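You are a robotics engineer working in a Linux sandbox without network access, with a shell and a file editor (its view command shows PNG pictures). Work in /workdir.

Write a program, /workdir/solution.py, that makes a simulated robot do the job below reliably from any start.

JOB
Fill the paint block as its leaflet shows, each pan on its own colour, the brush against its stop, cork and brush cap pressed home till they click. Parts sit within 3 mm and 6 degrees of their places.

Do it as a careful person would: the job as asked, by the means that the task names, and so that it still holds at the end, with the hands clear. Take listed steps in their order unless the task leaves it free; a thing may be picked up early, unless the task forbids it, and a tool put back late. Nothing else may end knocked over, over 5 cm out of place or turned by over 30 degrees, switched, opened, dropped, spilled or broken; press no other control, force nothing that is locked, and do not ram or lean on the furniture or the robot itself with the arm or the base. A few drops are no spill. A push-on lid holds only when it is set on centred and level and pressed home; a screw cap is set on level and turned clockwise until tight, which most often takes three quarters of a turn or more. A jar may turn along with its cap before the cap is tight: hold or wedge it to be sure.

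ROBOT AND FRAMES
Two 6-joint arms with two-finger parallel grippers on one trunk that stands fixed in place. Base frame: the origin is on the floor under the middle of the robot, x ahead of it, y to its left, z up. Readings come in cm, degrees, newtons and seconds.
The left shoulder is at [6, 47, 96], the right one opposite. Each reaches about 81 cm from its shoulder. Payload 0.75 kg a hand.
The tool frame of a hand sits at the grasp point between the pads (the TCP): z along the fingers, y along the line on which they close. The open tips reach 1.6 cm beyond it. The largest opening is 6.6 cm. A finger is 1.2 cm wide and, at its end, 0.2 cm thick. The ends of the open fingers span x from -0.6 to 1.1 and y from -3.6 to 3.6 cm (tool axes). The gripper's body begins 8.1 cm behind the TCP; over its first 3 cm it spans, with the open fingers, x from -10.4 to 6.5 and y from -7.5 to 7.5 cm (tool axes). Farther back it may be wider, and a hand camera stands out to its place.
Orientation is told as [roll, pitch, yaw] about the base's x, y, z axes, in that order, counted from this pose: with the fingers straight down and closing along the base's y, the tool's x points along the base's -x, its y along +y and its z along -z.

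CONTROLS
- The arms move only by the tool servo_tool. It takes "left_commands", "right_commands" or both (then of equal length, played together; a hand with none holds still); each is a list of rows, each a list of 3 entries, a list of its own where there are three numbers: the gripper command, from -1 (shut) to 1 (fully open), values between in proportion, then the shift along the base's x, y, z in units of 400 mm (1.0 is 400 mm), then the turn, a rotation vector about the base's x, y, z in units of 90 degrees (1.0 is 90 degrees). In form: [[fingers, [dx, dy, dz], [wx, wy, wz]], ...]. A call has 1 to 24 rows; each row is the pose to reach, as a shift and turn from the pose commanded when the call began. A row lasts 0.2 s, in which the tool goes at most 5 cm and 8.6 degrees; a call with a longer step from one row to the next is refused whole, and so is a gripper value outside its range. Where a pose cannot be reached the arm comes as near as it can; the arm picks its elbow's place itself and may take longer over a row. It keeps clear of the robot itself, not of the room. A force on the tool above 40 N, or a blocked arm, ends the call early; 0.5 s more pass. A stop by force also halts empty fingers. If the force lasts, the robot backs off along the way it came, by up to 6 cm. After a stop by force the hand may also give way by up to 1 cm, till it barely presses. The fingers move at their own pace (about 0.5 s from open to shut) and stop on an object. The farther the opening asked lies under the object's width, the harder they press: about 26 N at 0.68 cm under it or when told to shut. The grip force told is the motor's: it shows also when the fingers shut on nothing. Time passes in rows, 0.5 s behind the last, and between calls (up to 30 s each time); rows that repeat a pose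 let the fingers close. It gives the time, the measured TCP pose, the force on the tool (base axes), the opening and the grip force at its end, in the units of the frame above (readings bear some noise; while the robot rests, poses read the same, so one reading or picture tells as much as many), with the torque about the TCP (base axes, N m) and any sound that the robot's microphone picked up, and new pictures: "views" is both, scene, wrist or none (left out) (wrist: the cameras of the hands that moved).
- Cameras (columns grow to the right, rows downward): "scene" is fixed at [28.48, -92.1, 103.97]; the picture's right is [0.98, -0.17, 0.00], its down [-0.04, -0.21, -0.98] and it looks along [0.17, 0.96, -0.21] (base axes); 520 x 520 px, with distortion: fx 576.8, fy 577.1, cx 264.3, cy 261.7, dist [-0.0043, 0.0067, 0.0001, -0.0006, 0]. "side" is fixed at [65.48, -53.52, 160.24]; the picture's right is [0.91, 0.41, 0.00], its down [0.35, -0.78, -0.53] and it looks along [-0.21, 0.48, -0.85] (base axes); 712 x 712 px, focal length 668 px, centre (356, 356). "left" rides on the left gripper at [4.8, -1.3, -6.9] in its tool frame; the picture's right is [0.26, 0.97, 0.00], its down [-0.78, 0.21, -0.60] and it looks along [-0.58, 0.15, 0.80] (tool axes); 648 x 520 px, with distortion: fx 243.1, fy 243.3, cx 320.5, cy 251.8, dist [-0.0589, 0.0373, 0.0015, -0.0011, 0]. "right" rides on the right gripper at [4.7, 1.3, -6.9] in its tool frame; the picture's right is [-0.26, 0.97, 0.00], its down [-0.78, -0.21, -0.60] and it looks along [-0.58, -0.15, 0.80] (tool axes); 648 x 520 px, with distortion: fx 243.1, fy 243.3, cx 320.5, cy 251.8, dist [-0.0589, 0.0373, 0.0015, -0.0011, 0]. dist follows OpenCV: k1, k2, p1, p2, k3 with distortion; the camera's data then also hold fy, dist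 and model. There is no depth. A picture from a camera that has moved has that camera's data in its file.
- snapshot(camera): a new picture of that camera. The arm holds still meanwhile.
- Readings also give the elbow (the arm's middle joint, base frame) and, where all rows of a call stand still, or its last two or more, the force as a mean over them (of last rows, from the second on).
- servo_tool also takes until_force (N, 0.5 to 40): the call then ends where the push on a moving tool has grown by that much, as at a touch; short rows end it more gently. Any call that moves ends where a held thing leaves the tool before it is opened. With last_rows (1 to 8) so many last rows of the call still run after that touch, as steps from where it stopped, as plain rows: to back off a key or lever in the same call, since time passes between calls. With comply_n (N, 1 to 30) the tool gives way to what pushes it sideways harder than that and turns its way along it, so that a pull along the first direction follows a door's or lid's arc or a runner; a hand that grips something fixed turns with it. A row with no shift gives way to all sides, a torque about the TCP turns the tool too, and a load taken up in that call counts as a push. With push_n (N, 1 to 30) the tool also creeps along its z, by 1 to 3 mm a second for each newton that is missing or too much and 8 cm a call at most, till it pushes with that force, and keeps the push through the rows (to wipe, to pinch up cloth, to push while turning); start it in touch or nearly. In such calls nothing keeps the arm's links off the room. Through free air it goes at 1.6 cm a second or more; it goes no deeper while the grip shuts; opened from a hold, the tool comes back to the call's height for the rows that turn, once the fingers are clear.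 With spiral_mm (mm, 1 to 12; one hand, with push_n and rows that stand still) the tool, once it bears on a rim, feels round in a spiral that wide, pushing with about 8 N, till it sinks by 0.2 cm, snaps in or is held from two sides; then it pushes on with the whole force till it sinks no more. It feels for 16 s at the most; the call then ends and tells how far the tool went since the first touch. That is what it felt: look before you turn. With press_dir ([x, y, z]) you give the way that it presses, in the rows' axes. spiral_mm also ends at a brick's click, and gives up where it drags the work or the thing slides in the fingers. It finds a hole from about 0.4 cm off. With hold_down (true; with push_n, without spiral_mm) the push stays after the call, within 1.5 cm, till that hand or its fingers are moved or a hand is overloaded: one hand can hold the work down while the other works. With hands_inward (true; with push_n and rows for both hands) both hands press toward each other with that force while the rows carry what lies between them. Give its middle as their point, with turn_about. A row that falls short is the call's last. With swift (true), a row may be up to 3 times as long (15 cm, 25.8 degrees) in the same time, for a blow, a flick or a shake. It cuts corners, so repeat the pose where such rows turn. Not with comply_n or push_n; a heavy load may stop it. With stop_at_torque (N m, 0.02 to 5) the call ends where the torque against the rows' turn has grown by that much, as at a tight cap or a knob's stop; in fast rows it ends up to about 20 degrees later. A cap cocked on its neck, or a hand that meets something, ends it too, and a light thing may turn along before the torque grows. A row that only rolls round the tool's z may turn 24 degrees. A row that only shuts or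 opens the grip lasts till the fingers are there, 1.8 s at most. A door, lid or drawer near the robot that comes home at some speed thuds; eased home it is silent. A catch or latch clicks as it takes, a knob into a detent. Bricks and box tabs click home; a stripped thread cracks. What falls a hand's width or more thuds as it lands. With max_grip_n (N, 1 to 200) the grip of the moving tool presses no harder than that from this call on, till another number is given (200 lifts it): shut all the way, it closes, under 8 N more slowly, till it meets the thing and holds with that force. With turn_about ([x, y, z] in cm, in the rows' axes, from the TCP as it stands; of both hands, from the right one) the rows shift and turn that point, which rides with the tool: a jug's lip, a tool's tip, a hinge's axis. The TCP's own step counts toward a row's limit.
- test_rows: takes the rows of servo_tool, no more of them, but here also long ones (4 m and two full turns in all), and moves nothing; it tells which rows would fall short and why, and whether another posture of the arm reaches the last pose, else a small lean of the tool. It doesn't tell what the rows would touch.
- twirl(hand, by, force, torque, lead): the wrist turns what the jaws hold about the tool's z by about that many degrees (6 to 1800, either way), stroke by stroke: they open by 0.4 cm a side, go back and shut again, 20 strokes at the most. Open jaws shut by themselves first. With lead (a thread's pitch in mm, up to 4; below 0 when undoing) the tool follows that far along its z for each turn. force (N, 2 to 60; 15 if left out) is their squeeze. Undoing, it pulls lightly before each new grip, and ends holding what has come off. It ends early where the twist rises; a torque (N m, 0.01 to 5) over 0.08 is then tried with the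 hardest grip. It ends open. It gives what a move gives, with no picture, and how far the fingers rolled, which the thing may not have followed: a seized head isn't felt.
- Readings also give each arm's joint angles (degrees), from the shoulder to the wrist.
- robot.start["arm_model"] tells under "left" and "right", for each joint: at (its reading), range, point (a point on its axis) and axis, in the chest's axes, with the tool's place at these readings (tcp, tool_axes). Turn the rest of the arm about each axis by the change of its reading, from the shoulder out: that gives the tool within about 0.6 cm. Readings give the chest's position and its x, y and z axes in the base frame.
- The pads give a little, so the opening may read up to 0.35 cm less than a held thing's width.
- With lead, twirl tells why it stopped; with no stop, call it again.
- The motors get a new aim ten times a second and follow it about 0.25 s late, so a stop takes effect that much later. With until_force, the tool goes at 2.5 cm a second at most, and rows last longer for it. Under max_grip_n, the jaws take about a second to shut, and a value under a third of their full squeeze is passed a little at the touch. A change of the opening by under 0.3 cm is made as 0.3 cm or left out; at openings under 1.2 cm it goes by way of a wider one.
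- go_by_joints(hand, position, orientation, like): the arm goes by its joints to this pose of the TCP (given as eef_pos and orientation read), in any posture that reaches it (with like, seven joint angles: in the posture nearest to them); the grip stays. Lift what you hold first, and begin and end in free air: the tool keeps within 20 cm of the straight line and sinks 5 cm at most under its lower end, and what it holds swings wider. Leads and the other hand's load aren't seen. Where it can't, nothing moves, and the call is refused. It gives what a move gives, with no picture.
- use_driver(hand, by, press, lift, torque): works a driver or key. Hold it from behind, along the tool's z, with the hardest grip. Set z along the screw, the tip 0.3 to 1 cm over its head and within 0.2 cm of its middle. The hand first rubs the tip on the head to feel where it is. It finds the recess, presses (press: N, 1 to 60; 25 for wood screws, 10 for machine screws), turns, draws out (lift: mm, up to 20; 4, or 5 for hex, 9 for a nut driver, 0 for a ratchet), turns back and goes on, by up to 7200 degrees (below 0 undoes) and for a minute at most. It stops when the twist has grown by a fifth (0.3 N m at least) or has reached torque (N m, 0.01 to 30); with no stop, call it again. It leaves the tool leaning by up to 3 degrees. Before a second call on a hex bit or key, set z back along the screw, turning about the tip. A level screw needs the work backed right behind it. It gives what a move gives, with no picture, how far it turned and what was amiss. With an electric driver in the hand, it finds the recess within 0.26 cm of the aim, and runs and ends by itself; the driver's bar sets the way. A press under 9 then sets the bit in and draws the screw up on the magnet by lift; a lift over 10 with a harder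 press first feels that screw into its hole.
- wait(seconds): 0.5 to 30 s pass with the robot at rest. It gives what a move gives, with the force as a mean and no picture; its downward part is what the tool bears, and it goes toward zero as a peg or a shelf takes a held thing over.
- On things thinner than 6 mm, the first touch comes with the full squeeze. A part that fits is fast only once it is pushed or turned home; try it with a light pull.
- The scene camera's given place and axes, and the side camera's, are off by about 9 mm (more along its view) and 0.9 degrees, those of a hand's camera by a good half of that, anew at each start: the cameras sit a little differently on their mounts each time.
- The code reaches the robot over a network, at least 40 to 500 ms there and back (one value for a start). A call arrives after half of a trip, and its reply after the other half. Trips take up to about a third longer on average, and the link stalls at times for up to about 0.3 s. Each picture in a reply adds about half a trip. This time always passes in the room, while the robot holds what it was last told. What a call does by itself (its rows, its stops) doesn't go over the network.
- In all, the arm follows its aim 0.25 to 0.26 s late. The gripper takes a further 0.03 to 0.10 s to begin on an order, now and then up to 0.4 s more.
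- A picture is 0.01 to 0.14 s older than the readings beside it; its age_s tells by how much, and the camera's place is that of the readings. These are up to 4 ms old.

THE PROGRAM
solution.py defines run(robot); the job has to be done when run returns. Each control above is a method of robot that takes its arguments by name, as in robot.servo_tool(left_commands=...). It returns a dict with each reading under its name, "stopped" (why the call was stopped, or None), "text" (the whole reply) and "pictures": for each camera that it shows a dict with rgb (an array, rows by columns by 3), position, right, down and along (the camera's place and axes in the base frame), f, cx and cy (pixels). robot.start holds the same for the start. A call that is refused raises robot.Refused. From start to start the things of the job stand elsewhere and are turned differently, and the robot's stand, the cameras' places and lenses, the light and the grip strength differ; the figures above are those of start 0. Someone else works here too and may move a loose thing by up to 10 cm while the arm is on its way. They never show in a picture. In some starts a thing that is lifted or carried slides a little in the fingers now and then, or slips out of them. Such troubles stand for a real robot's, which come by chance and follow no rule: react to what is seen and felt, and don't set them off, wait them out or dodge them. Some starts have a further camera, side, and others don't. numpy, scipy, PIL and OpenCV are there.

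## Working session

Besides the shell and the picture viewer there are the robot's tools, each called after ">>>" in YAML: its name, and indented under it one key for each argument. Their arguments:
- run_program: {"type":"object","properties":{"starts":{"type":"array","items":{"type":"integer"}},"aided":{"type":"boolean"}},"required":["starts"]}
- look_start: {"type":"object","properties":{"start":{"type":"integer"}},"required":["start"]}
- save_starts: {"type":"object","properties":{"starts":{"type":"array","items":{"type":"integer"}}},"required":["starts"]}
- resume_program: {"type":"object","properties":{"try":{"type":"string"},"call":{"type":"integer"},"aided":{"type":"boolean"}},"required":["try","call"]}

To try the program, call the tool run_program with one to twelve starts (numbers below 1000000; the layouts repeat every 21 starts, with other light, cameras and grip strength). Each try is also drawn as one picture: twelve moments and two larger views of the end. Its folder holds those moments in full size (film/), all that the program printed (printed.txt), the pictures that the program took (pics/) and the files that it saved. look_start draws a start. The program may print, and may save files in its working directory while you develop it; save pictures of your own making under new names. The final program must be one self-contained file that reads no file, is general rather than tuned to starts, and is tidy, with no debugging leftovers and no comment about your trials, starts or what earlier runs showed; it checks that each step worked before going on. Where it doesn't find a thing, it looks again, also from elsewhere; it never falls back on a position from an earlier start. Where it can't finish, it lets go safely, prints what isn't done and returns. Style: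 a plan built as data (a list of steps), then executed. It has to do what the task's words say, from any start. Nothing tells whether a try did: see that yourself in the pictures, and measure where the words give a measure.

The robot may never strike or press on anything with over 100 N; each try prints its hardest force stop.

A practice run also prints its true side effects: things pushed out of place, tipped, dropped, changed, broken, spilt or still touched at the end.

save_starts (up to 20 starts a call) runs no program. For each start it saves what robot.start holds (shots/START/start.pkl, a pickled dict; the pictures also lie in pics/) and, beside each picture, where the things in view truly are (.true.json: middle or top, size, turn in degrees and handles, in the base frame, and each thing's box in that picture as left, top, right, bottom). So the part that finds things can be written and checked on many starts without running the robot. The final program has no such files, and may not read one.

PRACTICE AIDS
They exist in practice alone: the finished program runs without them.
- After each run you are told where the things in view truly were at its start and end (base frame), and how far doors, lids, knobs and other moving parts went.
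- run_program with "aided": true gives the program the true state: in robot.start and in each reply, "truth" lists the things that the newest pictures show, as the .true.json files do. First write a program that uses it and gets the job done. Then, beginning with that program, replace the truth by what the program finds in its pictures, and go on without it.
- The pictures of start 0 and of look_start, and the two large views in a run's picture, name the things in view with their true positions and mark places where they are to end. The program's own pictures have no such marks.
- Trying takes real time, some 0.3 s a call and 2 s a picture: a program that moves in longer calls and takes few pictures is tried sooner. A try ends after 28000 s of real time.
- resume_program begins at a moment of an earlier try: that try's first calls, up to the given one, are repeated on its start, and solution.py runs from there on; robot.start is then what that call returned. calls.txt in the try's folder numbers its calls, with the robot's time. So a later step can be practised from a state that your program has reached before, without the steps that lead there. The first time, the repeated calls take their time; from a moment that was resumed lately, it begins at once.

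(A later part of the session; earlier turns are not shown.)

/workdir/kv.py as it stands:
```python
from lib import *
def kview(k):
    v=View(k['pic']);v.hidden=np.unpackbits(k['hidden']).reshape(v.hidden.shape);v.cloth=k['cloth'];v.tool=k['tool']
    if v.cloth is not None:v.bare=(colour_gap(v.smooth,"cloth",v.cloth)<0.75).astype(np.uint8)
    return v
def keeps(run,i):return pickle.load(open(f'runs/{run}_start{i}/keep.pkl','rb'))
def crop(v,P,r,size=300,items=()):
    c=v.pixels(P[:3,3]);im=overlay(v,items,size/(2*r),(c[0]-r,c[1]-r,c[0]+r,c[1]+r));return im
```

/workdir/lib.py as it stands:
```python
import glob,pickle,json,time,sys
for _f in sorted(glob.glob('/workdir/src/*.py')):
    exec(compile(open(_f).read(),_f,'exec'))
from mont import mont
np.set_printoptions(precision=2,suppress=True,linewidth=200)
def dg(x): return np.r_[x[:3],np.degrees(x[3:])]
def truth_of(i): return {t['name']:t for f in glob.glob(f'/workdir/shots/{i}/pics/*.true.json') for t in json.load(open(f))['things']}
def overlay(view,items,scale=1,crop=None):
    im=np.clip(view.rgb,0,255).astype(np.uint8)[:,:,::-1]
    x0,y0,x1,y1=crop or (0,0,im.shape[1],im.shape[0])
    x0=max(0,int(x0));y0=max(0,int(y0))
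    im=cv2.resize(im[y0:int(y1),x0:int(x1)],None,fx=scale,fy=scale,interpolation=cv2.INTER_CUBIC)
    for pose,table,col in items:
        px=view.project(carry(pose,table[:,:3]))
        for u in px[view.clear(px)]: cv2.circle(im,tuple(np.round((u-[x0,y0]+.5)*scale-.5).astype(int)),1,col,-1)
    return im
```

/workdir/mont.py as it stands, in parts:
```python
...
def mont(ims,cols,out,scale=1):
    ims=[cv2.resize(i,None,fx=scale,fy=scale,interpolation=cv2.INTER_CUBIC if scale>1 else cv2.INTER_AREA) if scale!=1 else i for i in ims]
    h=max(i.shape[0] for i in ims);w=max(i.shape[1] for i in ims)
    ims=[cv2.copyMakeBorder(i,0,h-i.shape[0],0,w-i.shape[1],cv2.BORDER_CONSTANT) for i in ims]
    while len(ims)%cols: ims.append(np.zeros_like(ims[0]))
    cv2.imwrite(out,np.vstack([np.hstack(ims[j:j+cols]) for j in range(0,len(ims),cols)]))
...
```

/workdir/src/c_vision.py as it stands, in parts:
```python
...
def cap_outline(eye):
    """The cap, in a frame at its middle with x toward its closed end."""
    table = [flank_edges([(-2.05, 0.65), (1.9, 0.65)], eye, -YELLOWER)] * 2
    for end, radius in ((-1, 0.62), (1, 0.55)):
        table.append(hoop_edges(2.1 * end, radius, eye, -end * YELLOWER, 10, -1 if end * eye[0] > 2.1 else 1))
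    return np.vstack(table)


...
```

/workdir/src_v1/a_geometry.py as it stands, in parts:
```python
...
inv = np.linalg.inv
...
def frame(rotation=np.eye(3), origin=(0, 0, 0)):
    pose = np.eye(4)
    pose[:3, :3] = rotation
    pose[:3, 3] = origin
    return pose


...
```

>>> run_program:
  starts: [40,41,42,43,44,45,46,47,48,49]

```text
start 40: the program ran to its end; ended at 630 s after 214 calls; force stops 0; side effects: none; picture: runs/020_start40/film.png
truly, at the start (base frame, cm): paint block middle [51.0, -1.6, 75.3], turned -98.0 degrees; yellow paint pan middle [59.6, 24.1, 74.8], turned -2.0 degrees; orange paint pan middle [49.3, 20.4, 74.8], turned 118.0 degrees; red paint pan middle [42.1, 13.9, 74.8], turned 10.0 degrees; pink paint pan middle [57.9, 14.4, 74.8], turned -93.0 degrees; purple paint pan middle [43.2, 19.8, 74.8], turned 132.0 degrees; blue paint pan middle [54.9, 21.2, 74.8], turned -89.0 degrees; green paint pan middle [51.6, 14.2, 74.8], turned 7.0 degrees; brown paint pan middle [40.0, 27.0, 74.8], turned -21.0 degrees; black paint pan middle [58.8, 30.3, 74.8], turned -40.0 degrees; teal water pot middle [50.0, -39.1, 76.1], turned -60.0 degrees; white mixing dish middle [55.7, -18.4, 74.9], turned 152.0 degrees; pocket brush middle [41.0, -22.5, 75.2], turned 10.0 degrees; cork stopper middle [61.2, -34.0, 75.1], turned 155.0 degrees; brass brush cap middle [53.0, -27.1, 74.6], turned -53.0 degrees; brush rest middle [40.8, -21.0, 74.6], turned -80.0 degrees
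truly, at the end (base frame, cm): paint block middle [45.2, 2.5, 75.3], turned -98.0 degrees; yellow paint pan middle [51.8, 8.8, 75.7], turned -10.0 degrees; orange paint pan middle [51.2, 4.5, 75.7], turned 107.0 degrees; red paint pan middle [50.5, 0.1, 75.7], turned 26.0 degrees; pink paint pan middle [47.5, 9.5, 75.7], turned -104.0 degrees; purple paint pan middle [46.9, 5.1, 75.7], turned 124.0 degrees; blue paint pan middle [46.2, 0.8, 75.7], turned -111.0 degrees; green paint pan middle [43.1, 10.1, 75.7], turned 49.0 degrees; brown paint pan middle [42.5, 5.8, 75.7], turned -40.0 degrees; black paint pan middle [41.8, 1.4, 75.7], turned -95.0 degrees; teal water pot middle [49.2, -4.8, 77.0], turned -36.0 degrees; white mixing dish middle [42.7, -3.8, 75.8], turned -178.0 degrees; pocket brush middle [38.7, 3.7, 76.2], turned -8.0 degrees; cork stopper middle [49.2, -4.8, 79.3], turned -177.0 degrees; brass brush cap middle [38.0, -1.1, 76.2], turned 172.0 degrees; iris leaf quill middle [28.2, 49.3, 75.2], turned 0.0 degrees
the paint block is filled

start 41: the program ran to its end; ended at 661 s after 236 calls; force stops 0; side effects: none; picture: runs/020_start41/film.png
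truly, at the start (base frame, cm): paint block middle [56.2, -7.0, 75.3], turned -90.0 degrees; yellow paint pan middle [45.0, 9.4, 74.8], turned -75.0 degrees; orange paint pan middle [57.6, 20.0, 74.8], turned -93.0 degrees; red paint pan middle [37.6, -7.1, 74.8], turned -178.0 degrees; pink paint pan middle [62.2, 9.8, 74.8], turned -109.0 degrees; purple paint pan middle [44.5, 20.5, 74.8], turned 137.0 degrees; blue paint pan middle [63.8, 17.8, 74.8], turned -129.0 degrees; green paint pan middle [56.0, 9.0, 74.8], turned 164.0 degrees; brown paint pan middle [42.2, 3.3, 74.8], turned -102.0 degrees; black paint pan middle [47.5, 14.9, 74.8], turned -118.0 degrees; teal water pot middle [66.1, -38.3, 76.1], turned -123.0 degrees; white mixing dish middle [60.7, -27.6, 74.9], turned 40.0 degrees; pocket brush middle [40.2, -21.0, 75.2], turned -11.0 degrees; cork stopper middle [40.6, -33.6, 75.1], turned 60.0 degrees; brass brush cap middle [50.4, -38.0, 74.6], turned -146.0 degrees; brush rest middle [40.6, -19.5, 74.6], turned -101.0 degrees
truly, at the end (base frame, cm): paint block middle [45.4, 1.4, 75.3], turned -90.0 degrees; yellow paint pan middle [51.0, 8.6, 75.7], turned -42.0 degrees; orange paint pan middle [51.0, 4.2, 75.7], turned -109.0 degrees; red paint pan middle [50.9, -0.2, 75.7], turned -163.0 degrees; pink paint pan middle [46.6, 8.6, 75.7], turned -120.0 degrees; purple paint pan middle [46.6, 4.2, 75.7], turned 125.0 degrees; blue paint pan middle [46.5, -0.2, 75.7], turned -152.0 degrees; green paint pan middle [42.2, 8.7, 75.7], turned 148.0 degrees; brown paint pan middle [42.2, 4.3, 75.7], turned -61.0 degrees; black paint pan middle [42.1, -0.1, 75.7], turned -103.0 degrees; teal water pot middle [50.3, -5.2, 77.0], turned -91.0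 degrees; white mixing dish middle [43.7, -5.1, 75.8], turned 98.0 degrees; pocket brush middle [38.7, 1.7, 76.2], turned -1.0 degrees; cork stopper middle [50.3, -5.2, 79.3], turned 81.0 degrees; brass brush cap middle [38.6, -3.1, 76.2], turned 179.0 degrees; iris leaf quill middle [28.2, 44.3, 75.2], turned 0.0 degrees
the paint block is filled

start 42: the program ran to its end; ended at 666 s after 238 calls; force stops 0; side effects: none; picture: runs/020_start42/film.png
truly, at the start (base frame, cm): paint block middle [55.0, -7.1, 75.3], turned -98.0 degrees; yellow paint pan middle [53.0, 24.3, 74.8], turned 145.0 degrees; orange paint pan middle [52.5, 17.6, 74.8], turned -84.0 degrees; red paint pan middle [39.5, -6.5, 74.8], turned 55.0 degrees; pink paint pan middle [62.1, 12.1, 74.8], turned -113.0 degrees; purple paint pan middle [40.6, 25.5, 74.8], turned -78.0 degrees; blue paint pan middle [60.5, 17.3, 74.8], turned 82.0 degrees; green paint pan middle [55.3, 8.4, 74.8], turned -90.0 degrees; brown paint pan middle [40.7, 12.9, 74.8], turned -21.0 degrees; black paint pan middle [42.4, 19.0, 74.8], turned -140.0 degrees; teal water pot middle [50.3, -43.4, 76.1], turned 66.0 degrees; white mixing dish middle [58.3, -32.1, 74.9], turned 167.0 degrees; pocket brush middle [40.9, -18.4, 75.2], turned -4.0 degrees; cork stopper middle [39.7, -30.3, 75.1], turned -80.0 degrees; brass brush cap middle [52.0, -22.1, 74.6], turned -27.0 degrees; brush rest middle [41.1, -16.9, 74.6], turned -94.0 degrees
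truly, at the end (base frame, cm): paint block middle [45.8, -1.7, 75.3], turned -100.0 degrees; yellow paint pan middle [52.5, 4.4, 75.7], turned 129.0 degrees; orange paint pan middle [51.8, 0.1, 75.7], turned -88.0 degrees; red paint pan middle [51.0, -4.3, 75.7], turned 78.0 degrees; pink paint pan middle [48.2, 5.2, 75.7], turned -125.0 degrees; purple paint pan middle [47.5, 0.8, 75.7], turned -55.0 degrees; blue paint pan middle [46.7, -3.5, 75.7], turned 59.0 degrees; green paint pan middle [43.8, 5.9, 75.7], turned -100.0 degrees; brown paint pan middle [43.1, 1.6, 75.7], turned -18.0 degrees; black paint pan middle [42.4, -2.7, 75.7], turned -156.0 degrees; teal water pot middle [49.5, -9.1, 77.0], turned 103.0 degrees; white mixing dish middle [43.0, -8.1, 75.8], turned -161.0 degrees; pocket brush middle [39.2, -0.4, 76.2], turned -10.0 degrees; cork stopper middle [49.5, -9.1, 79.3], turned -61.0 degrees; brass brush cap middle [38.3, -5.1, 76.2], turned 170.0 degrees; iris leaf quill middle [28.2, 44.3, 75.2], turned 0.0 degrees
the paint block is filled

start 43: the program ran to its end; ended at 557 s after 216 calls; force stops 0; side effects: none; picture: runs/020_start43/film.png
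truly, at the start (base frame, cm): paint block middle [56.9, 0.4, 75.3], turned -91.0 degrees; yellow paint pan middle [55.4, 24.9, 74.8], turned 116.0 degrees; orange paint pan middle [58.1, 34.0, 74.8], turned -97.0 degrees; red paint pan middle [49.6, 23.9, 74.8], turned 52.0 degrees; pink paint pan middle [60.8, 17.4, 74.8], turned -88.0 degrees; purple paint pan middle [41.8, 34.5, 74.8], turned 74.0 degrees; blue paint pan middle [67.2, 28.4, 74.8], turned -102.0 degrees; green paint pan middle [39.3, 9.0, 74.8], turned -91.0 degrees; brown paint pan middle [43.4, 15.4, 74.8], turned 12.0 degrees; black paint pan middle [46.9, 32.5, 74.8], turned -91.0 degrees; teal water pot middle [63.7, -16.7, 76.1], turned 148.0 degrees; white mixing dish middle [68.2, -27.1, 74.9], turned -29.0 degrees; pocket brush middle [42.3, -16.7, 75.2], turned -14.0 degrees; cork stopper middle [43.3, -28.5, 75.1], turned 99.0 degrees; brass brush cap middle [51.5, -15.1, 74.6], turned 65.0 degrees; raw ink stick middle [44.7, -49.5, 74.6], turned -95.0 degrees
truly, at the end (base frame, cm): paint block middle [45.5, 2.5, 75.3], turned -91.0 degrees; yellow paint pan middle [51.1, 9.6, 75.7], turned 101.0 degrees; orange paint pan middle [51.1, 5.2, 75.7], turned -125.0 degrees; red paint pan middle [51.1, 0.9, 75.7], turned 35.0 degrees; pink paint pan middle [46.7, 9.7, 75.7], turned -102.0 degrees; purple paint pan middle [46.7, 5.3, 75.7], turned 48.0 degrees; blue paint pan middle [46.6, 0.9, 75.7], turned -134.0 degrees; green paint pan middle [42.3, 9.7, 75.7], turned -78.0 degrees; brown paint pan middle [42.3, 5.3, 75.7], turned -19.0 degrees; black paint pan middle [42.3, 0.9, 75.7], turned -123.0 degrees; teal water pot middle [50.4, -4.2, 77.0], turned 165.0 degrees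; white mixing dish middle [43.9, -4.2, 75.8], turned -9.0 degrees; pocket brush middle [38.8, 2.8, 76.2], turned -1.0 degrees; cork stopper middle [50.4, -4.2, 79.3], turned 118.0 degrees; brass brush cap middle [38.7, -2.0, 76.2], turned -1.0 degrees; iris leaf quill middle [28.2, 54.3, 75.2], turned 0.0 degrees
the paint block is filled

start 44: the program ran to its end; ended at 568 s after 219 calls; force stops 0; side effects: none; picture: runs/020_start44/film.png
truly, at the start (base frame, cm): paint block middle [54.9, 2.8, 75.3], turned -97.0 degrees; yellow paint pan middle [64.8, 24.3, 74.8], turned -123.0 degrees; orange paint pan middle [58.7, 31.1, 74.8], turned -81.0 degrees; red paint pan middle [59.4, 16.9, 74.8], turned -11.0 degrees; pink paint pan middle [64.6, 17.5, 74.8], turned -90.0 degrees; purple paint pan middle [40.1, 30.2, 74.8], turned -93.0 degrees; blue paint pan middle [53.2, 27.2, 74.8], turned -100.0 degrees; green paint pan middle [52.2, 17.9, 74.8], turned -171.0 degrees; brown paint pan middle [39.8, 14.4, 74.8], turned -54.0 degrees; black paint pan middle [40.6, 21.2, 74.8], turned 78.0 degrees; teal water pot middle [41.2, 4.5, 76.1], turned -1.0 degrees; white mixing dish middle [54.1, -17.1, 74.9], turned -109.0 degrees; pocket brush middle [45.2, -17.3, 75.2], turned 28.0 degrees; cork stopper middle [60.9, -28.6, 75.1], turned 19.0 degrees; brass brush cap middle [43.7, -28.1, 74.6], turned -133.0 degrees; brush rest middle [44.6, -16.0, 74.6], turned -62.0 degrees
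truly, at the end (base frame, cm): paint block middle [45.6, 1.1, 75.3], turned -97.0 degrees; yellow paint pan middle [52.1, 7.6, 75.7], turned -142.0 degrees; orange paint pan middle [51.5, 3.2, 75.7], turned -108.0 degrees; red paint pan middle [51.0, -1.2, 75.7], turned -25.0 degrees; pink paint pan middle [47.7, 8.1, 75.7], turned -107.0 degrees; purple paint pan middle [47.1, 3.7, 75.7], turned -110.0 degrees; blue paint pan middle [46.6, -0.6, 75.7], turned -128.0 degrees; green paint pan middle [43.3, 8.6, 75.7], turned 165.0 degrees; brown paint pan middle [42.8, 4.3, 75.7], turned -50.0 degrees; black paint pan middle [42.2, -0.1, 75.7], turned 61.0 degrees; teal water pot middle [49.8, -6.1, 77.0], turned -13.0 degrees; white mixing dish middle [43.2, -5.2, 75.8], turned -83.0 degrees; pocket brush middle [39.0, 2.2, 76.2], turned -7.0 degrees; cork stopper middle [49.8, -6.1, 79.3], turned 43.0 degrees; brass brush cap middle [38.4, -2.6, 76.2], turned -7.0 degrees; iris leaf quill middle [28.2, 54.4, 75.2], turned 0.0 degrees
the paint block is filled

start 45: the program ran to its end; ended at 585 s after 224 calls; force stops 0; side effects: none; picture: runs/020_start45/film.png
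truly, at the start (base frame, cm): paint block middle [58.6, 0.6, 75.3], turned -89.0 degrees; yellow paint pan middle [59.8, 15.7, 74.8], turned -81.0 degrees; orange paint pan middle [70.7, 32.8, 74.8], turned 2.0 degrees; red paint pan middle [46.3, 17.6, 74.8], turned -179.0 degrees; pink paint pan middle [64.5, 24.1, 74.8], turned -60.0 degrees; purple paint pan middle [51.2, 26.4, 74.8], turned -25.0 degrees; blue paint pan middle [45.9, 27.1, 74.8], turned -108.0 degrees; green paint pan middle [44.9, 11.4, 74.8], turned -71.0 degrees; brown paint pan middle [41.1, 22.2, 74.8], turned 85.0 degrees; black paint pan middle [51.2, 35.9, 74.8], turned 8.0 degrees; teal water pot middle [43.3, 4.9, 76.1], turned 142.0 degrees; white mixing dish middle [47.4, -30.8, 74.9], turned 108.0 degrees; pocket brush middle [42.0, -18.1, 75.2], turned 12.0 degrees; cork stopper middle [61.5, -31.4, 75.1], turned 61.0 degrees; brass brush cap middle [57.1, -16.9, 74.6], turned -35.0 degrees; brush rest middle [41.7, -16.7, 74.6], turned -78.0 degrees
truly, at the end (base frame, cm): paint block middle [45.6, 4.7, 75.3], turned -89.0 degrees; yellow paint pan middle [51.0, 12.0, 75.7], turned -89.0 degrees; orange paint pan middle [51.1, 7.6, 75.7], turned 3.0 degrees; red paint pan middle [51.2, 3.2, 75.7], turned 173.0 degrees; pink paint pan middle [46.6, 11.9, 75.7], turned -71.0 degrees; purple paint pan middle [46.7, 7.5, 75.7], turned -46.0 degrees; blue paint pan middle [46.7, 3.1, 75.7], turned -130.0 degrees; green paint pan middle [42.2, 11.9, 75.7], turned -84.0 degrees; brown paint pan middle [42.3, 7.5, 75.7], turned 72.0 degrees; black paint pan middle [42.3, 3.1, 75.7], turned 40.0 degrees; teal water pot middle [50.6, -1.9, 77.0], turned 132.0 degrees; white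 mixing dish middle [44.1, -1.9, 75.8], turned 145.0 degrees; pocket brush middle [38.8, 4.9, 76.2], turned 1.0 degrees; cork stopper middle [50.6, -1.9, 79.3], turned 89.0 degrees; brass brush cap middle [38.9, 0.1, 76.2], turned -179.0 degrees; iris leaf quill middle [28.2, 54.3, 75.2], turned 0.0 degrees
the paint block is filled

start 46: the program ran to its end; ended at 670 s after 224 calls; force stops 0; side effects: none; picture: runs/020_start46/film.png
truly, at the start (base frame, cm): paint block middle [58.5, 3.7, 75.3], turned -87.0 degrees; yellow paint pan middle [63.5, 23.6, 74.8], turned 157.0 degrees; orange paint pan middle [62.1, 31.2, 74.8], turned -144.0 degrees; red paint pan middle [43.9, 15.6, 74.8], turned -120.0 degrees; pink paint pan middle [63.4, 18.0, 74.8], turned -171.0 degrees; purple paint pan middle [46.9, 21.5, 74.8], turned -95.0 degrees; blue paint pan middle [57.8, 24.5, 74.8], turned -110.0 degrees; green paint pan middle [52.1, 20.0, 74.8], turned -77.0 degrees; brown paint pan middle [44.7, 34.6, 74.8], turned -112.0 degrees; black paint pan middle [44.9, 26.9, 74.8], turned -88.0 degrees; teal water pot middle [59.5, -13.2, 76.1], turned -162.0 degrees; white mixing dish middle [43.0, 0.8, 74.9], turned 124.0 degrees; pocket brush middle [49.3, -14.7, 75.2], turned 25.0 degrees; cork stopper middle [63.8, -23.6, 75.1], turned -171.0 degrees; brass brush cap middle [40.6, -27.3, 74.6], turned 156.0 degrees; brush rest middle [48.7, -13.3, 74.6], turned -65.0 degrees
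truly, at the end (base frame, cm): paint block middle [46.0, 4.7, 75.3], turned -88.0 degrees; yellow paint pan middle [51.3, 12.2, 75.7], turned 141.0 degrees; orange paint pan middle [51.5, 7.7, 75.7], turned -170.0 degrees; red paint pan middle [51.7, 3.3, 75.7], turned -125.0 degrees; pink paint pan middle [46.9, 11.9, 75.7], turned -178.0 degrees; purple paint pan middle [47.1, 7.5, 75.7], turned -107.0 degrees; blue paint pan middle [47.3, 3.1, 75.7], turned -135.0 degrees; green paint pan middle [42.5, 11.8, 75.7], turned -92.0 degrees; brown paint pan middle [42.7, 7.4, 75.7], turned -142.0 degrees; black paint pan middle [42.9, 3.0, 75.7], turned -102.0 degrees; teal water pot middle [51.2, -1.7, 77.0], turned -149.0 degrees; white mixing dish middle [44.6, -1.9, 75.8], turned 130.0 degrees; pocket brush middle [39.3, 4.7, 76.2], turned 2.0 degrees; cork stopper middle [51.2, -1.7, 79.3], turned -148.0 degrees; brass brush cap middle [39.5, -0.1, 76.2], turned -178.0 degrees; iris leaf quill middle [28.2, 54.3, 75.2], turned 0.0 degrees
the paint block is filled

start 47: the program ran to its end; ended at 848 s after 300 calls; force stops 0; side effects: none; picture: runs/020_start47/film.png
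truly, at the start (base frame, cm): paint block middle [59.5, -2.5, 75.3], turned -89.0 degrees; yellow paint pan middle [59.3, 22.0, 74.8], turned -91.0 degrees; orange paint pan middle [72.4, 27.2, 74.8], turned -58.0 degrees; red paint pan middle [41.8, -1.6, 74.8], turned -8.0 degrees; pink paint pan middle [61.0, 13.3, 74.8], turned -91.0 degrees; purple paint pan middle [40.5, 23.2, 74.8], turned 104.0 degrees; blue paint pan middle [53.2, 19.7, 74.8], turned -150.0 degrees; green paint pan middle [53.6, 11.5, 74.8], turned -94.0 degrees; brown paint pan middle [43.1, 8.4, 74.8], turned -127.0 degrees; black paint pan middle [49.1, 29.0, 74.8], turned 35.0 degrees; teal water pot middle [41.5, -9.5, 76.1], turned -144.0 degrees; white mixing dish middle [54.6, -39.8, 74.9], turned -52.0 degrees; pocket brush middle [56.4, -27.8, 75.2], turned -2.0 degrees; cork stopper middle [71.5, -29.3, 75.1], turned -162.0 degrees; brass brush cap middle [44.5, -32.2, 74.6], turned -47.0 degrees; brush rest middle [56.6, -26.4, 74.6], turned -92.0 degrees
truly, at the end (base frame, cm): paint block middle [45.5, -2.2, 75.3], turned -90.0 degrees; yellow paint pan middle [51.2, 5.1, 75.7], turned -109.0 degrees; orange paint pan middle [51.2, 0.6, 75.7], turned -88.0 degrees; red paint pan middle [51.1, -3.8, 75.7], turned -17.0 degrees; pink paint pan middle [46.8, 5.0, 75.7], turned -106.0 degrees; purple paint pan middle [46.8, 0.7, 75.7], turned 90.0 degrees; blue paint pan middle [46.8, -3.7, 75.7], turned -171.0 degrees; green paint pan middle [42.4, 5.1, 75.7], turned -97.0 degrees; brown paint pan middle [42.4, 0.6, 75.7], turned -133.0 degrees; black paint pan middle [42.4, -3.7, 75.7], turned 3.0 degrees; teal water pot middle [50.4, -8.8, 77.0], turned -150.0 degrees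; white mixing dish middle [43.8, -8.8, 75.8], turned -14.0 degrees; pocket brush middle [38.8, -1.8, 76.2], turned 0.0 degrees; cork stopper middle [50.4, -8.8, 79.3], turned -135.0 degrees; brass brush cap middle [38.8, -6.8, 76.2], turned 1.0 degrees; flax quill middle [32.2, 49.3, 75.2], turned 180.0 degrees
cap the brush: the cap doesn't click home
lay the brush against its stop: the brush is not in its place
lay the brush against its stop: not in sight: brush
lay the brush against its stop: not in sight: brush
lay the brush against its stop: not in sight: brush
not done: lay the brush against its stop; cap the brush; see that the capped brush lies against its stop; check the filled block

start 48: the program ran to its end; ended at 683 s after 253 calls; force stops 0; side effects: none; picture: runs/020_start48/film.png
truly, at the start (base frame, cm): paint block middle [57.5, -6.7, 75.3], turned -92.0 degrees; yellow paint pan middle [50.8, 16.2, 74.8], turned -64.0 degrees; orange paint pan middle [58.7, 23.4, 74.8], turned -120.0 degrees; red paint pan middle [45.3, 15.7, 74.8], turned -175.0 degrees; pink paint pan middle [60.4, 7.5, 74.8], turned -96.0 degrees; purple paint pan middle [45.7, 25.4, 74.8], turned -51.0 degrees; blue paint pan middle [63.7, 17.2, 74.8], turned -69.0 degrees; green paint pan middle [42.7, 5.8, 74.8], turned -99.0 degrees; brown paint pan middle [37.7, 16.4, 74.8], turned -75.0 degrees; black paint pan middle [53.0, 24.6, 74.8], turned -21.0 degrees; teal water pot middle [66.2, -36.7, 76.1], turned -1.0 degrees; white mixing dish middle [40.7, -10.6, 74.9], turned 5.0 degrees; pocket brush middle [41.0, -23.2, 75.2], turned 9.0 degrees; cork stopper middle [53.8, -24.4, 75.1], turned 29.0 degrees; brass brush cap middle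 [46.1, -33.2, 74.6], turned -140.0 degrees; brush rest middle [40.9, -21.7, 74.6], turned -81.0 degrees
truly, at the end (base frame, cm): paint block middle [46.2, 1.6, 75.3], turned -94.0 degrees; yellow paint pan middle [52.3, 8.5, 75.7], turned -69.0 degrees; orange paint pan middle [52.0, 4.1, 75.7], turned 161.0 degrees; red paint pan middle [51.7, -0.3, 75.7], turned -174.0 degrees; pink paint pan middle [47.9, 8.8, 75.7], turned -103.0 degrees; purple paint pan middle [47.6, 4.4, 75.7], turned -69.0 degrees; blue paint pan middle [47.3, 0.0, 75.7], turned -91.0 degrees; green paint pan middle [43.5, 9.1, 75.7], turned -95.0 degrees; brown paint pan middle [43.2, 4.7, 75.7], turned -79.0 degrees; black paint pan middle [42.9, 0.3, 75.7], turned -78.0 degrees; teal water pot middle [50.8, -5.3, 77.0], turned 33.0 degrees; white mixing dish middle [44.3, -4.9, 75.8], turned 23.0 degrees; pocket brush middle [39.5, 2.3, 76.2], turned -4.0 degrees; cork stopper middle [50.8, -5.3, 79.3], turned 52.0 degrees; brass brush cap middle [39.2, -2.5, 76.2], turned -4.0 degrees; iris leaf quill middle [28.2, 44.3, 75.2], turned 0.0 degrees
draw the block near: the right arm stopped: stopped in row 6 (right hand): the held thing left the tool; the commanded pose is now the measured one
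the paint block is filled

start 49: the program ran to its end; ended at 315 s after 96 calls; force stops 0; side effects: none; picture: runs/020_start49/film.png
truly, at the start (base frame, cm): paint block middle [58.7, -8.3, 75.3], turned -88.0 degrees; yellow paint pan middle [54.1, 14.6, 74.8], turned 52.0 degrees; orange paint pan middle [64.5, 18.4, 74.8], turned -153.0 degrees; red paint pan middle [38.7, 7.5, 74.8], turned -99.0 degrees; pink paint pan middle [58.3, 7.7, 74.8], turned -97.0 degrees; purple paint pan middle [42.4, 25.3, 74.8], turned -36.0 degrees; blue paint pan middle [65.3, 12.3, 74.8], turned -145.0 degrees; green paint pan middle [49.3, 5.9, 74.8], turned 170.0 degrees; brown paint pan middle [41.3, 15.2, 74.8], turned 133.0 degrees; black paint pan middle [46.7, 17.2, 74.8], turned -108.0 degrees; teal water pot middle [45.3, -16.0, 76.1], turned -71.0 degrees; white mixing dish middle [42.2, -4.2, 74.9], turned 63.0 degrees; pocket brush middle [41.1, -26.3, 75.2], turned 16.0 degrees; cork stopper middle [53.8, -42.1, 75.1], turned 69.0 degrees; brass brush cap middle [52.4, -29.2, 74.6], turned -10.0 degrees; brush rest middle [40.7, -24.9, 74.6], turned -74.0 degrees
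truly, at the end (base frame, cm): paint block middle [58.7, -8.3, 75.3], turned -88.0 degrees; yellow paint pan middle [54.1, 14.6, 74.8], turned 52.0 degrees; orange paint pan middle [64.5, 18.4, 74.8], turned -153.0 degrees; red paint pan middle [38.7, 7.5, 74.8], turned -99.0 degrees; pink paint pan middle [58.3, 7.7, 74.8], turned -97.0 degrees; purple paint pan middle [42.4, 25.3, 74.8], turned -36.0 degrees; blue paint pan middle [65.3, 12.3, 74.8], turned -145.0 degrees; green paint pan middle [49.3, 5.9, 74.8], turned 170.0 degrees; brown paint pan middle [41.3, 15.2, 74.8], turned 133.0 degrees; black paint pan middle [46.7, 17.2, 74.8], turned -108.0 degrees; teal water pot middle [45.3, -16.0, 76.1], turned -71.0 degrees; white mixing dish middle [42.2, -4.2, 74.9], turned 63.0 degrees; pocket brush middle [41.1, -26.3, 75.2], turned 16.0 degrees; cork stopper middle [53.8, -42.1, 75.1], turned 69.0 degrees; brass brush cap middle [52.4, -29.2, 74.6], turned -10.0 degrees; iris leaf quill middle [28.2, 44.4, 75.2], turned 0.0 degrees
draw the block near: not in sight: purple
draw the block near: not in sight: purple
draw the block near: not in sight: purple
draw the block near: not in sight: purple
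not done: draw the block near; seat the red pan; seat the orange pan; seat the yellow pan; seat the blue pan; seat the purple pan; seat the pink pan; seat the black pan; seat the brown pan; seat the green pan; seat the dish; seat the pot; cork the pot; lay the brush against its stop; cap the brush; see that the capped brush lies against its stop; check the filled block
```

```bash
cd /workdir && grep -n "== cap the brush" runs/020_start47/dev.txt | head -1 | cut -d: -f1 | xargs -I{} tail -n +{} runs/020_start47/dev.txt | cut -c1-230 | head -60; grep -v "block " runs/020_start49/dev.txt | cut -c1-330 | head -20; for i in 40 41 42 43 44 45 46 48; do echo $i; grep -B12 "pushed" runs/020_start$i/dev.txt | grep -E "press|pushed|threaded|note" | cut -c1-210 | tail -4; done
```

```text
[201] == cap the brush t 51
[203]    block right 0.88/0.88 24 [-0.1  -0.55 -0.01 -0.51 -0.66 -0.04]
[203]    sight cap 1.00 0.89 [ 44.26 -32.47  74.6 ] [ 0.14  0.07 -0.04 -1.54 -1.4  -0.31]
[203]    mouth False [121.59 103.27  52.73] [244.84 211.06 125.81] [ 44.26 -32.47  74.6 ] 132.8508812491133
[203] pick cap right at [ 44.26 -32.47  74.6 ] lean 0 swerve -68
[205]    block right 0.00/0.00 0 [-0.99  1.01  0.    0.   -0.   -0.  ]
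[205]    sight cap 0.96 0.92 [ 44.27 -32.44  74.65] [0.01 0.03 0.05 1.21 1.13 0.4 ]
[208]    picked True 1.19 [ 0.1   0.    0.02 -0.23  0.13  0.09]
[209]    block right 0.82/0.88 107 [ 0.   -0.    0.08  0.62  0.11 -0.09]
[209]    chi 30 True [ 45.45  -2.6  -90.74]
[209]    feel cap 1.00 [ 0.08 -0.02 -0.17  0.    3.01  0.13]
[210]    face_bristles brush 1.00 [-0.03 -0.11  0.02  0.   -0.05  0.28]
[210]    feel cap 1.00 [0.01 0.02 0.01 0.   2.08 0.04]
[211]    face_bristles brush 1.00 [-0.08 -0.11  0.01  0.   -0.03  0.19]
[211]    feel cap 1.00 [-0.05  0.03  0.08  0.    0.53  0.42]
[211]    faced tip [ 1.42 -0.09  0.01] mouth [2.03 0.01 0.21]
[214]    guide swerve -142 [3.27 0.19 0.08] F[-2 -5  2] | [2.94 0.04 0.65] F[ 0  0 -3] | [ 1.85 -0.04  0.71] F[-3 -3  0]
[215]    guide swerve -142 [1.59 0.09 0.16] F[-1 -2  0]
[218]    feel cap 0.82 [ 0.08  0.05 -0.04 -0.    5.68 -0.64]
[218]    threaded [ 1.65  0.12 -0.03  0.    5.68 -0.64]
[222]    press [('right', array([ 0.,  0., -4.]), array([38.71, -9.66, 76.38]), [-5.1, -7.3, 3.4]), ('left', array([ -0.,  -0., -15.]), array([38.77,  6.  , 75.77]), [7.4, -8.5, 11.4])]
[223]    press [('right', array([ 1.,  3., -4.]), array([38.54, -8.77, 76.43]), [-1.0, -4.3, 2.1]), ('left', array([ -0.,  -3., -15.]), array([38.68,  6.07, 75.77]), [4.3, -1.1, 12.3])]
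[224]    note ['stopped in row 8 (right hand): the held thing left the tool; the commanded pose is now the measured one'] stopped in row 8 (right hand): the held thing left the tool; the commanded pose is now the measured one
[224]    note ['stopped in row 8 (right hand): the held thing left the tool; the commanded pose is now the measured one'] stopped in row 8 (right hand): the held thing left the tool; the commanded pose is now the measured one
[224]    press [('right', array([ 1.,  6., -4.]), array([36.92, -6.68, 76.78]), [-1.9, -2.9, 1.1]), ('left', array([ -0.,  -6., -15.]), array([38.69,  6.09, 75.77]), [-1.5, 2.4, 5.4])]
[225]    press [('right', array([-0., -0., -2.]), array([36.93, -6.66, 76.8 ]), [-1.5, -1.1, -0.7]), ('left', array([ -0.,  -0., -10.]), array([38.64,  6.09, 75.78]), [4.2, -5.0, 5.1])]
[228]    guide swerve -142 [ 1.6  -0.27  0.18] F[-3 -4  2] | [1.97 0.03 0.68] F[ 3  2 -2] | [4.23 0.01 0.66] F[ 3  5 -2]
[228] TROUBLE the cap doesn't click home ['act', 'cap_brush', 'g', 'push_on']
[228] == make safe t 52
[230] == look over the table t 52
[230] block [ 45.45  -2.6  -90.74] front 35.5 {'brush': [38.8, -2.2]} ['cap']
[230] == draw the block near t 52
[230] == seat the red pan t 52
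[230] == seat the orange pan t 52
[230] == seat the yellow pan t 52
[230] == seat the blue pan t 52
[230] == seat the purple pan t 52
[230] == seat the pink pan t 52
[230] == seat the black pan t 52
[230] == seat the brown pan t 52
[230] == seat the green pan t 52
[230] == seat the dish t 52
[230] == seat the pot t 52
[230] == cork the pot t 52
[230] == lay the brush against its stop t 52
[233]    block right 0.78/0.92 225 [-0.13  0.22 -0.01 -0.32  0.26  0.06]
[233]    seated? brush 0.71 0.20 [-0.05  0.28 -0.38  2.66 -0.02  1.35]
[233]    LOST brush
[233] TROUBLE the brush is not in its place ['act', 'lay', 'g', 'inspect']
[233] == make safe t 53
[234] == look over the table t 53
[234] block [ 45.32  -2.36 -90.62] front 35.5 {} ['cap', 'brush']
[234] == draw the block near t 53
[234] == seat the red pan t 53
[234] == seat the orange pan t 53
[234] == seat the yellow pan t 53
[234] == seat the blue pan t 53
[234] == seat the purple pan t 53
[234] == seat the pink pan t 53
[234] == seat the black pan t 53
[0] == look over the table t 1
[23]    recognise; still lost ['purple', 'brown']
[28]    seated? purple 0.59 0.28 [-0.11 -0.09  0.5  -0.03 -1.93  0.  ]
[28]    seated? purple 0.61 0.25 [ 0.26  0.03  0.11 -0.11  1.18  0.  ]
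[28]    seated? brown 0.51 0.18 [-0.08 -0.11  0.26  1.85 -1.11  0.  ]
[28]    seated? brown 0.63 0.27 [ 0.08 -0.04  0.13  0.18  0.03  0.  ]
[28]    seated? brown 0.54 0.39 [-0.12  0.04  0.53  0.67 -2.43 -0.  ]
[28]    seated? brown 0.41 0.37 [-0.07 -0.54  0.14 -9.98 10.67 -0.  ]
[28]    seated? brown 0.58 0.41 [ 0.21 -0.06  0.09 -0.03  0.8  -0.  ]
[28]    seated? brown 0.56 0.46 [-0.03  0.11  0.39  0.77 -3.08 -0.  ]
[28]    seated? brown 0.59 0.24 [-0.19  0.18  0.04 -0.82 -3.06 -0.  ]
[28]    seated? brown 0.54 0.12 [-0.21 -0.12 -0.03 -0.42 -3.08  0.  ]
[28]    seated? brown 0.57 0.46 [-0.04 -0.01  0.13  0.77 -0.02 -0.  ]
[28]    seated? brown 0.59 0.29 [-0.08  0.03 -0.05  0.25  0.11  0.  ]
[28]    seated? brown 0.57 0.14 [-0.24  0.06 -0.04  0.38 -0.12  0.  ]
[28]    recognise; still lost ['purple', 'brown']
[32]    recognise; still lost ['purple']
[37]    recognise; still lost ['purple']
[37] TROUBLE not in sight: purple ['act', 'draw_block_near', 'find_lost']
[37] == make safe t 41
40
[201]    note ['heard: snap'] None
[201]    press [('right', array([ 3.,  9., -4.]), array([37.87, -2.41, 76.19]), [-1.2, -9.8, 0.5]), ('left', array([ -1.,  -9., -15.]), array([39.55, 11.54, 75.79]), [5.7, 8.0, 12.7])]
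[202]    press [('right', array([-0., -0., -2.]), array([37.82, -2.48, 76.15]), [-0.7, -1.6, 0.2]), ('left', array([ -0.,  -0., -10.]), array([39.3 , 11.52, 75.74]), [3.8, -4.6, 6.0])]
[202]    pushed [ 0.08 -0.06  0.02 -0.48  5.18  0.79]
41
[222]    note ['heard: snap'] None
[222]    press [('right', array([ 2.,  9., -4.]), array([38.78, -4.07, 76.17]), [-0.1, -14.4, 1.1]), ('left', array([ -0.,  -9., -15.]), array([38.56, 10.13, 75.64]), [2.8, 11.6, 16.9])]
[223]    press [('right', array([-0., -0., -2.]), array([38.81, -4.08, 76.1 ]), [0.7, 0.8, -0.4]), ('left', array([ -0.,  -0., -10.]), array([38.56, 10.18, 75.65]), [3.2, -4.3, 8.0])]
[223]    pushed [-0.26 -0.06  0.29 -0.84  2.02 -0.01]
42
[224]    note ['heard: snap'] None
[224]    press [('right', array([ 3.,  8., -4.]), array([38.82, -7.19, 76.28]), [-3.4, -13.7, 1.3]), ('left', array([ -2.,  -9., -15.]), array([41.73,  7.31, 75.9 ]), [4.8, 14.5, 16.2])]
[225]    press [('right', array([-0., -0., -2.]), array([38.8 , -7.27, 76.16]), [-0.8, -0.8, -0.9]), ('left', array([ -0.,  -0., -10.]), array([41.63,  7.23, 75.92]), [5.1, -7.0, 6.5])]
[225]    pushed [ 0.17 -0.13  0.03 -0.58  2.66 -0.85]
43
[203]    note ['heard: snap'] None
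[203]    press [('right', array([ 2.,  9., -4.]), array([38.88, -3.29, 75.95]), [2.2, -8.4, 1.0]), ('left', array([ -0.,  -9., -15.]), array([38.87, 10.87, 75.71]), [1.9, 10.7, 14.5])]
[204]    press [('right', array([-0., -0., -2.]), array([38.89, -3.33, 75.88]), [0.3, 0.2, -0.4]), ('left', array([ -0.,  -0., -10.]), array([38.87, 10.88, 75.71]), [4.5, -4.9, 7.5])]
[204]    pushed [ 0.08 -0.14  0.06 -0.91  6.1  -1.8 ]
44
[205]    note ['heard: snap'] None
[205]    press [('right', array([ 3.,  9., -4.]), array([38.46, -4.26, 76.13]), [-2.6, -13.5, 0.6]), ('left', array([ -1.,  -9., -15.]), array([39.88,  9.55, 75.8 ]), [4.1, 9.9, 14.9])]
[206]    press [('right', array([-0., -0., -2.]), array([38.46, -4.22, 76.08]), [1.5, 3.5, 0.0]), ('left', array([ -0.,  -0., -10.]), array([39.59,  9.47, 75.79]), [3.6, -4.9, 7.3])]
[206]    pushed [-0.06 -0.07  0.1  -0.43  3.42  0.26]
45
[213]    note ['heard: snap'] None
[213]    press [('right', array([ 2.,  9., -4.]), array([38.59, -1.23, 76.08]), [-2.1, -12.3, 1.2]), ('left', array([  0.,  -9., -15.]), array([37.95, 12.28, 75.83]), [4.8, 6.8, 10.0])]
[214]    press [('right', array([-0., -0., -2.]), array([38.65, -1.21, 76.08]), [1.2, 2.8, 0.2]), ('left', array([ -0.,  -0., -10.]), array([37.83, 12.22, 75.81]), [1.2, -4.4, 7.3])]
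[214]    pushed [-0.25 -0.09  0.22 -0.76  1.9   0.18]
46
[210]    note ['heard: snap'] None
[210]    press [('right', array([ 1.,  9., -4.]), array([39.75, -1.99, 76.04]), [-2.6, -15.6, 0.3]), ('left', array([  0.,  -9., -15.]), array([39.1 , 12.15, 75.72]), [3.2, 9.1, 11.0])]
[211]    press [('right', array([-0., -0., -2.]), array([39.77, -2.09, 75.92]), [-1.4, -1.0, 1.2]), ('left', array([ -0.,  -0., -10.]), array([38.91, 12.1 , 75.72]), [4.7, -4.8, 5.9])]
[211]    pushed [ 0.01 -0.21  0.06 -1.04  5.89 -1.06]
48
[240]    note ['heard: snap'] None
[240]    press [('right', array([ 2.,  9., -4.]), array([38.96, -4.09, 76.27]), [-3.9, -15.6, 0.5]), ('left', array([ -1.,  -9., -15.]), array([39.66, 10.13, 75.8 ]), [5.4, 7.7, 12.4])]
[241]    press [('right', array([-0., -0., -2.]), array([38.99, -4.2 , 76.23]), [-1.2, -1.4, -0.5]), ('left', array([ -0.,  -0., -10.]), array([39.55, 10.08, 75.8 ]), [4.7, -5.7, 7.3])]
[241]    pushed [ 0.17 -0.12  0.19 -0.5   4.68 -2.33]
```

```bash
cd /workdir && for i in 40 41 42 43 44 45 46 47 48; do echo $i; grep -E "feel cap|threaded" runs/020_start$i/dev.txt | cut -c1-210 | awk '{$1=$1};1' | paste -sd'|' ; done; cat > q17.py <<'E'
from kv import *
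ims=[]
for i in(47,43):
  for k in keeps('020',i):
    if k['tag']=='feel' and k['name']=='cap':
        v=kview(k);C=inv(v.pose)@k['fit'];tb=cap_outline(inv(C)[:3,3])
        ims.append(crop(v,k['fit']@frame(origin=(-.5,0,0)),90,450,[(C,tb,(0,0,255))])[:450,:450])
mont(ims,4,'a.png')
E
python q17.py
```

```text
40
[185] feel cap 0.98 [-0.01 0.02 -0.19 -0. 2.19 -1.04]|[186] feel cap 1.00 [-0. 0.01 0.02 -0. 1.22 -0.22]|[187] feel cap 1.00 [-0. 0.01 -0. -0. -0.2 0.11]|[194] feel cap 0.88 [ 0.13 -0.03 -0.13 0. 2.99 1.62]|[194] threaded [ 1.67 0.02 -0.13 0. 2.99 1.62]
41
[206] feel cap 0.92 [-0.13 0.01 -0. -0. 0.09 -0.65]|[207] feel cap 1.00 [-0.02 0.01 0.01 -0. 0.13 0.06]|[208] feel cap 1.00 [-0.01 0. -0. -0. -0.44 0.15]|[215] feel cap 0.94 [-0.04 -0.02 0.03 -0. -1.1 0.96]|[215] threaded [ 1.58 0.16 0.03 -0. -1.1 0.96]
42
[208] feel cap 1.00 [ 0.14 -0.02 -0.01 0. 1.49 0.64]|[209] feel cap 1.00 [0. 0.01 0.03 0. 1.83 0.14]|[210] feel cap 1.00 [-0. 0.02 -0.01 0. -0.55 0.22]|[217] feel cap 0.75 [-0.07 -0.01 -0.05 -0. 0.58 -0.37]|[217] threaded [ 1.61 -0. -0.05 0.01 0.68 -0.36]
43
[187] feel cap 1.00 [ 0.08 0.02 -0.06 -0. 0.81 -1.05]|[188] feel cap 1.00 [-0.03 0.01 0.07 -0. 1.47 -0.11]|[189] feel cap 0.94 [-0. 0. -0.01 0. -0.66 0.28]|[196] feel cap 0.85 [ 0.15 0.01 -0.13 -0. 2.9 -0.47]|[196] threaded [ 1.94 0.02 -0.13 0.1 2.91 -0.46]
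44
[188] feel cap 0.94 [-0.1 0.01 -0.09 -0. 1.5 -0.8 ]|[189] feel cap 1.00 [-0.01 0.01 0.01 -0. 1.14 -0.18]|[190] feel cap 0.96 [-0. 0.02 0.03 0. 0.47 0.16]|[191] feel cap 1.00 [-0. -0.01 -0.02 -0. -1.08 0.24]|[198] feel cap 0.80 [-0.04 0.04 -0.03 -0. 0.79 0.88]|[198] threaded [ 1.63 0.05 -0.03 -0. 0.79 0.88]
45
[197] feel cap 0.94 [-0.06 0.02 -0.11 -0. 0.33 -0.67]|[198] feel cap 1.00 [ 0.02 0. -0. 0. 1.75 -0.41]|[199] feel cap 1.00 [-0.01 -0.01 -0.05 -0. -2.3 -0.16]|[206] feel cap 0.96 [-0.07 0.01 -0.09 -0. -1.32 1.57]|[206] threaded [ 1.65 0.11 -0.09 -0. -1.32 1.57]
46
[194] feel cap 0.96 [-0.04 0.02 -0.14 -0. -0.03 -0.51]|[195] feel cap 0.94 [ 0.01 0.01 -0.02 -0. 0.81 -0.33]|[196] feel cap 0.96 [-0.02 -0. 0.02 0. -0.05 0.14]|[203] feel cap 0.84 [ 0.04 -0.01 -0.08 0. 3.01 0.11]|[203] threaded [ 1.82 0.08 -0.1 -0.1 3. 0.11]
47
[209] feel cap 1.00 [ 0.08 -0.02 -0.17 0. 3.01 0.13]|[210] feel cap 1.00 [0.01 0.02 0.01 0. 2.08 0.04]|[211] feel cap 1.00 [-0.05 0.03 0.08 0. 0.53 0.42]|[218] feel cap 0.82 [ 0.08 0.05 -0.04 -0. 5.68 -0.64]|[218] threaded [ 1.65 0.12 -0.03 0. 5.68 -0.64]
48
[223] feel cap 1.00 [-0.1 -0.01 -0.08 0. 1.16 0.34]|[224] feel cap 0.98 [-0.04 0.02 0.06 -0. 1.12 -0.11]|[225] feel cap 0.94 [ 0.01 0. -0.01 -0. 0.02 -0.11]|[226] feel cap 0.92 [-0.01 -0. -0.02 -0. -1.04 0.36]|[233] feel cap 0.92 [ 0.12 -0. -0.13 -0. 2.25 -1.23]|[233] threaded [ 1.89 0.05 -0.13 0. 2.35 -1.33]
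```

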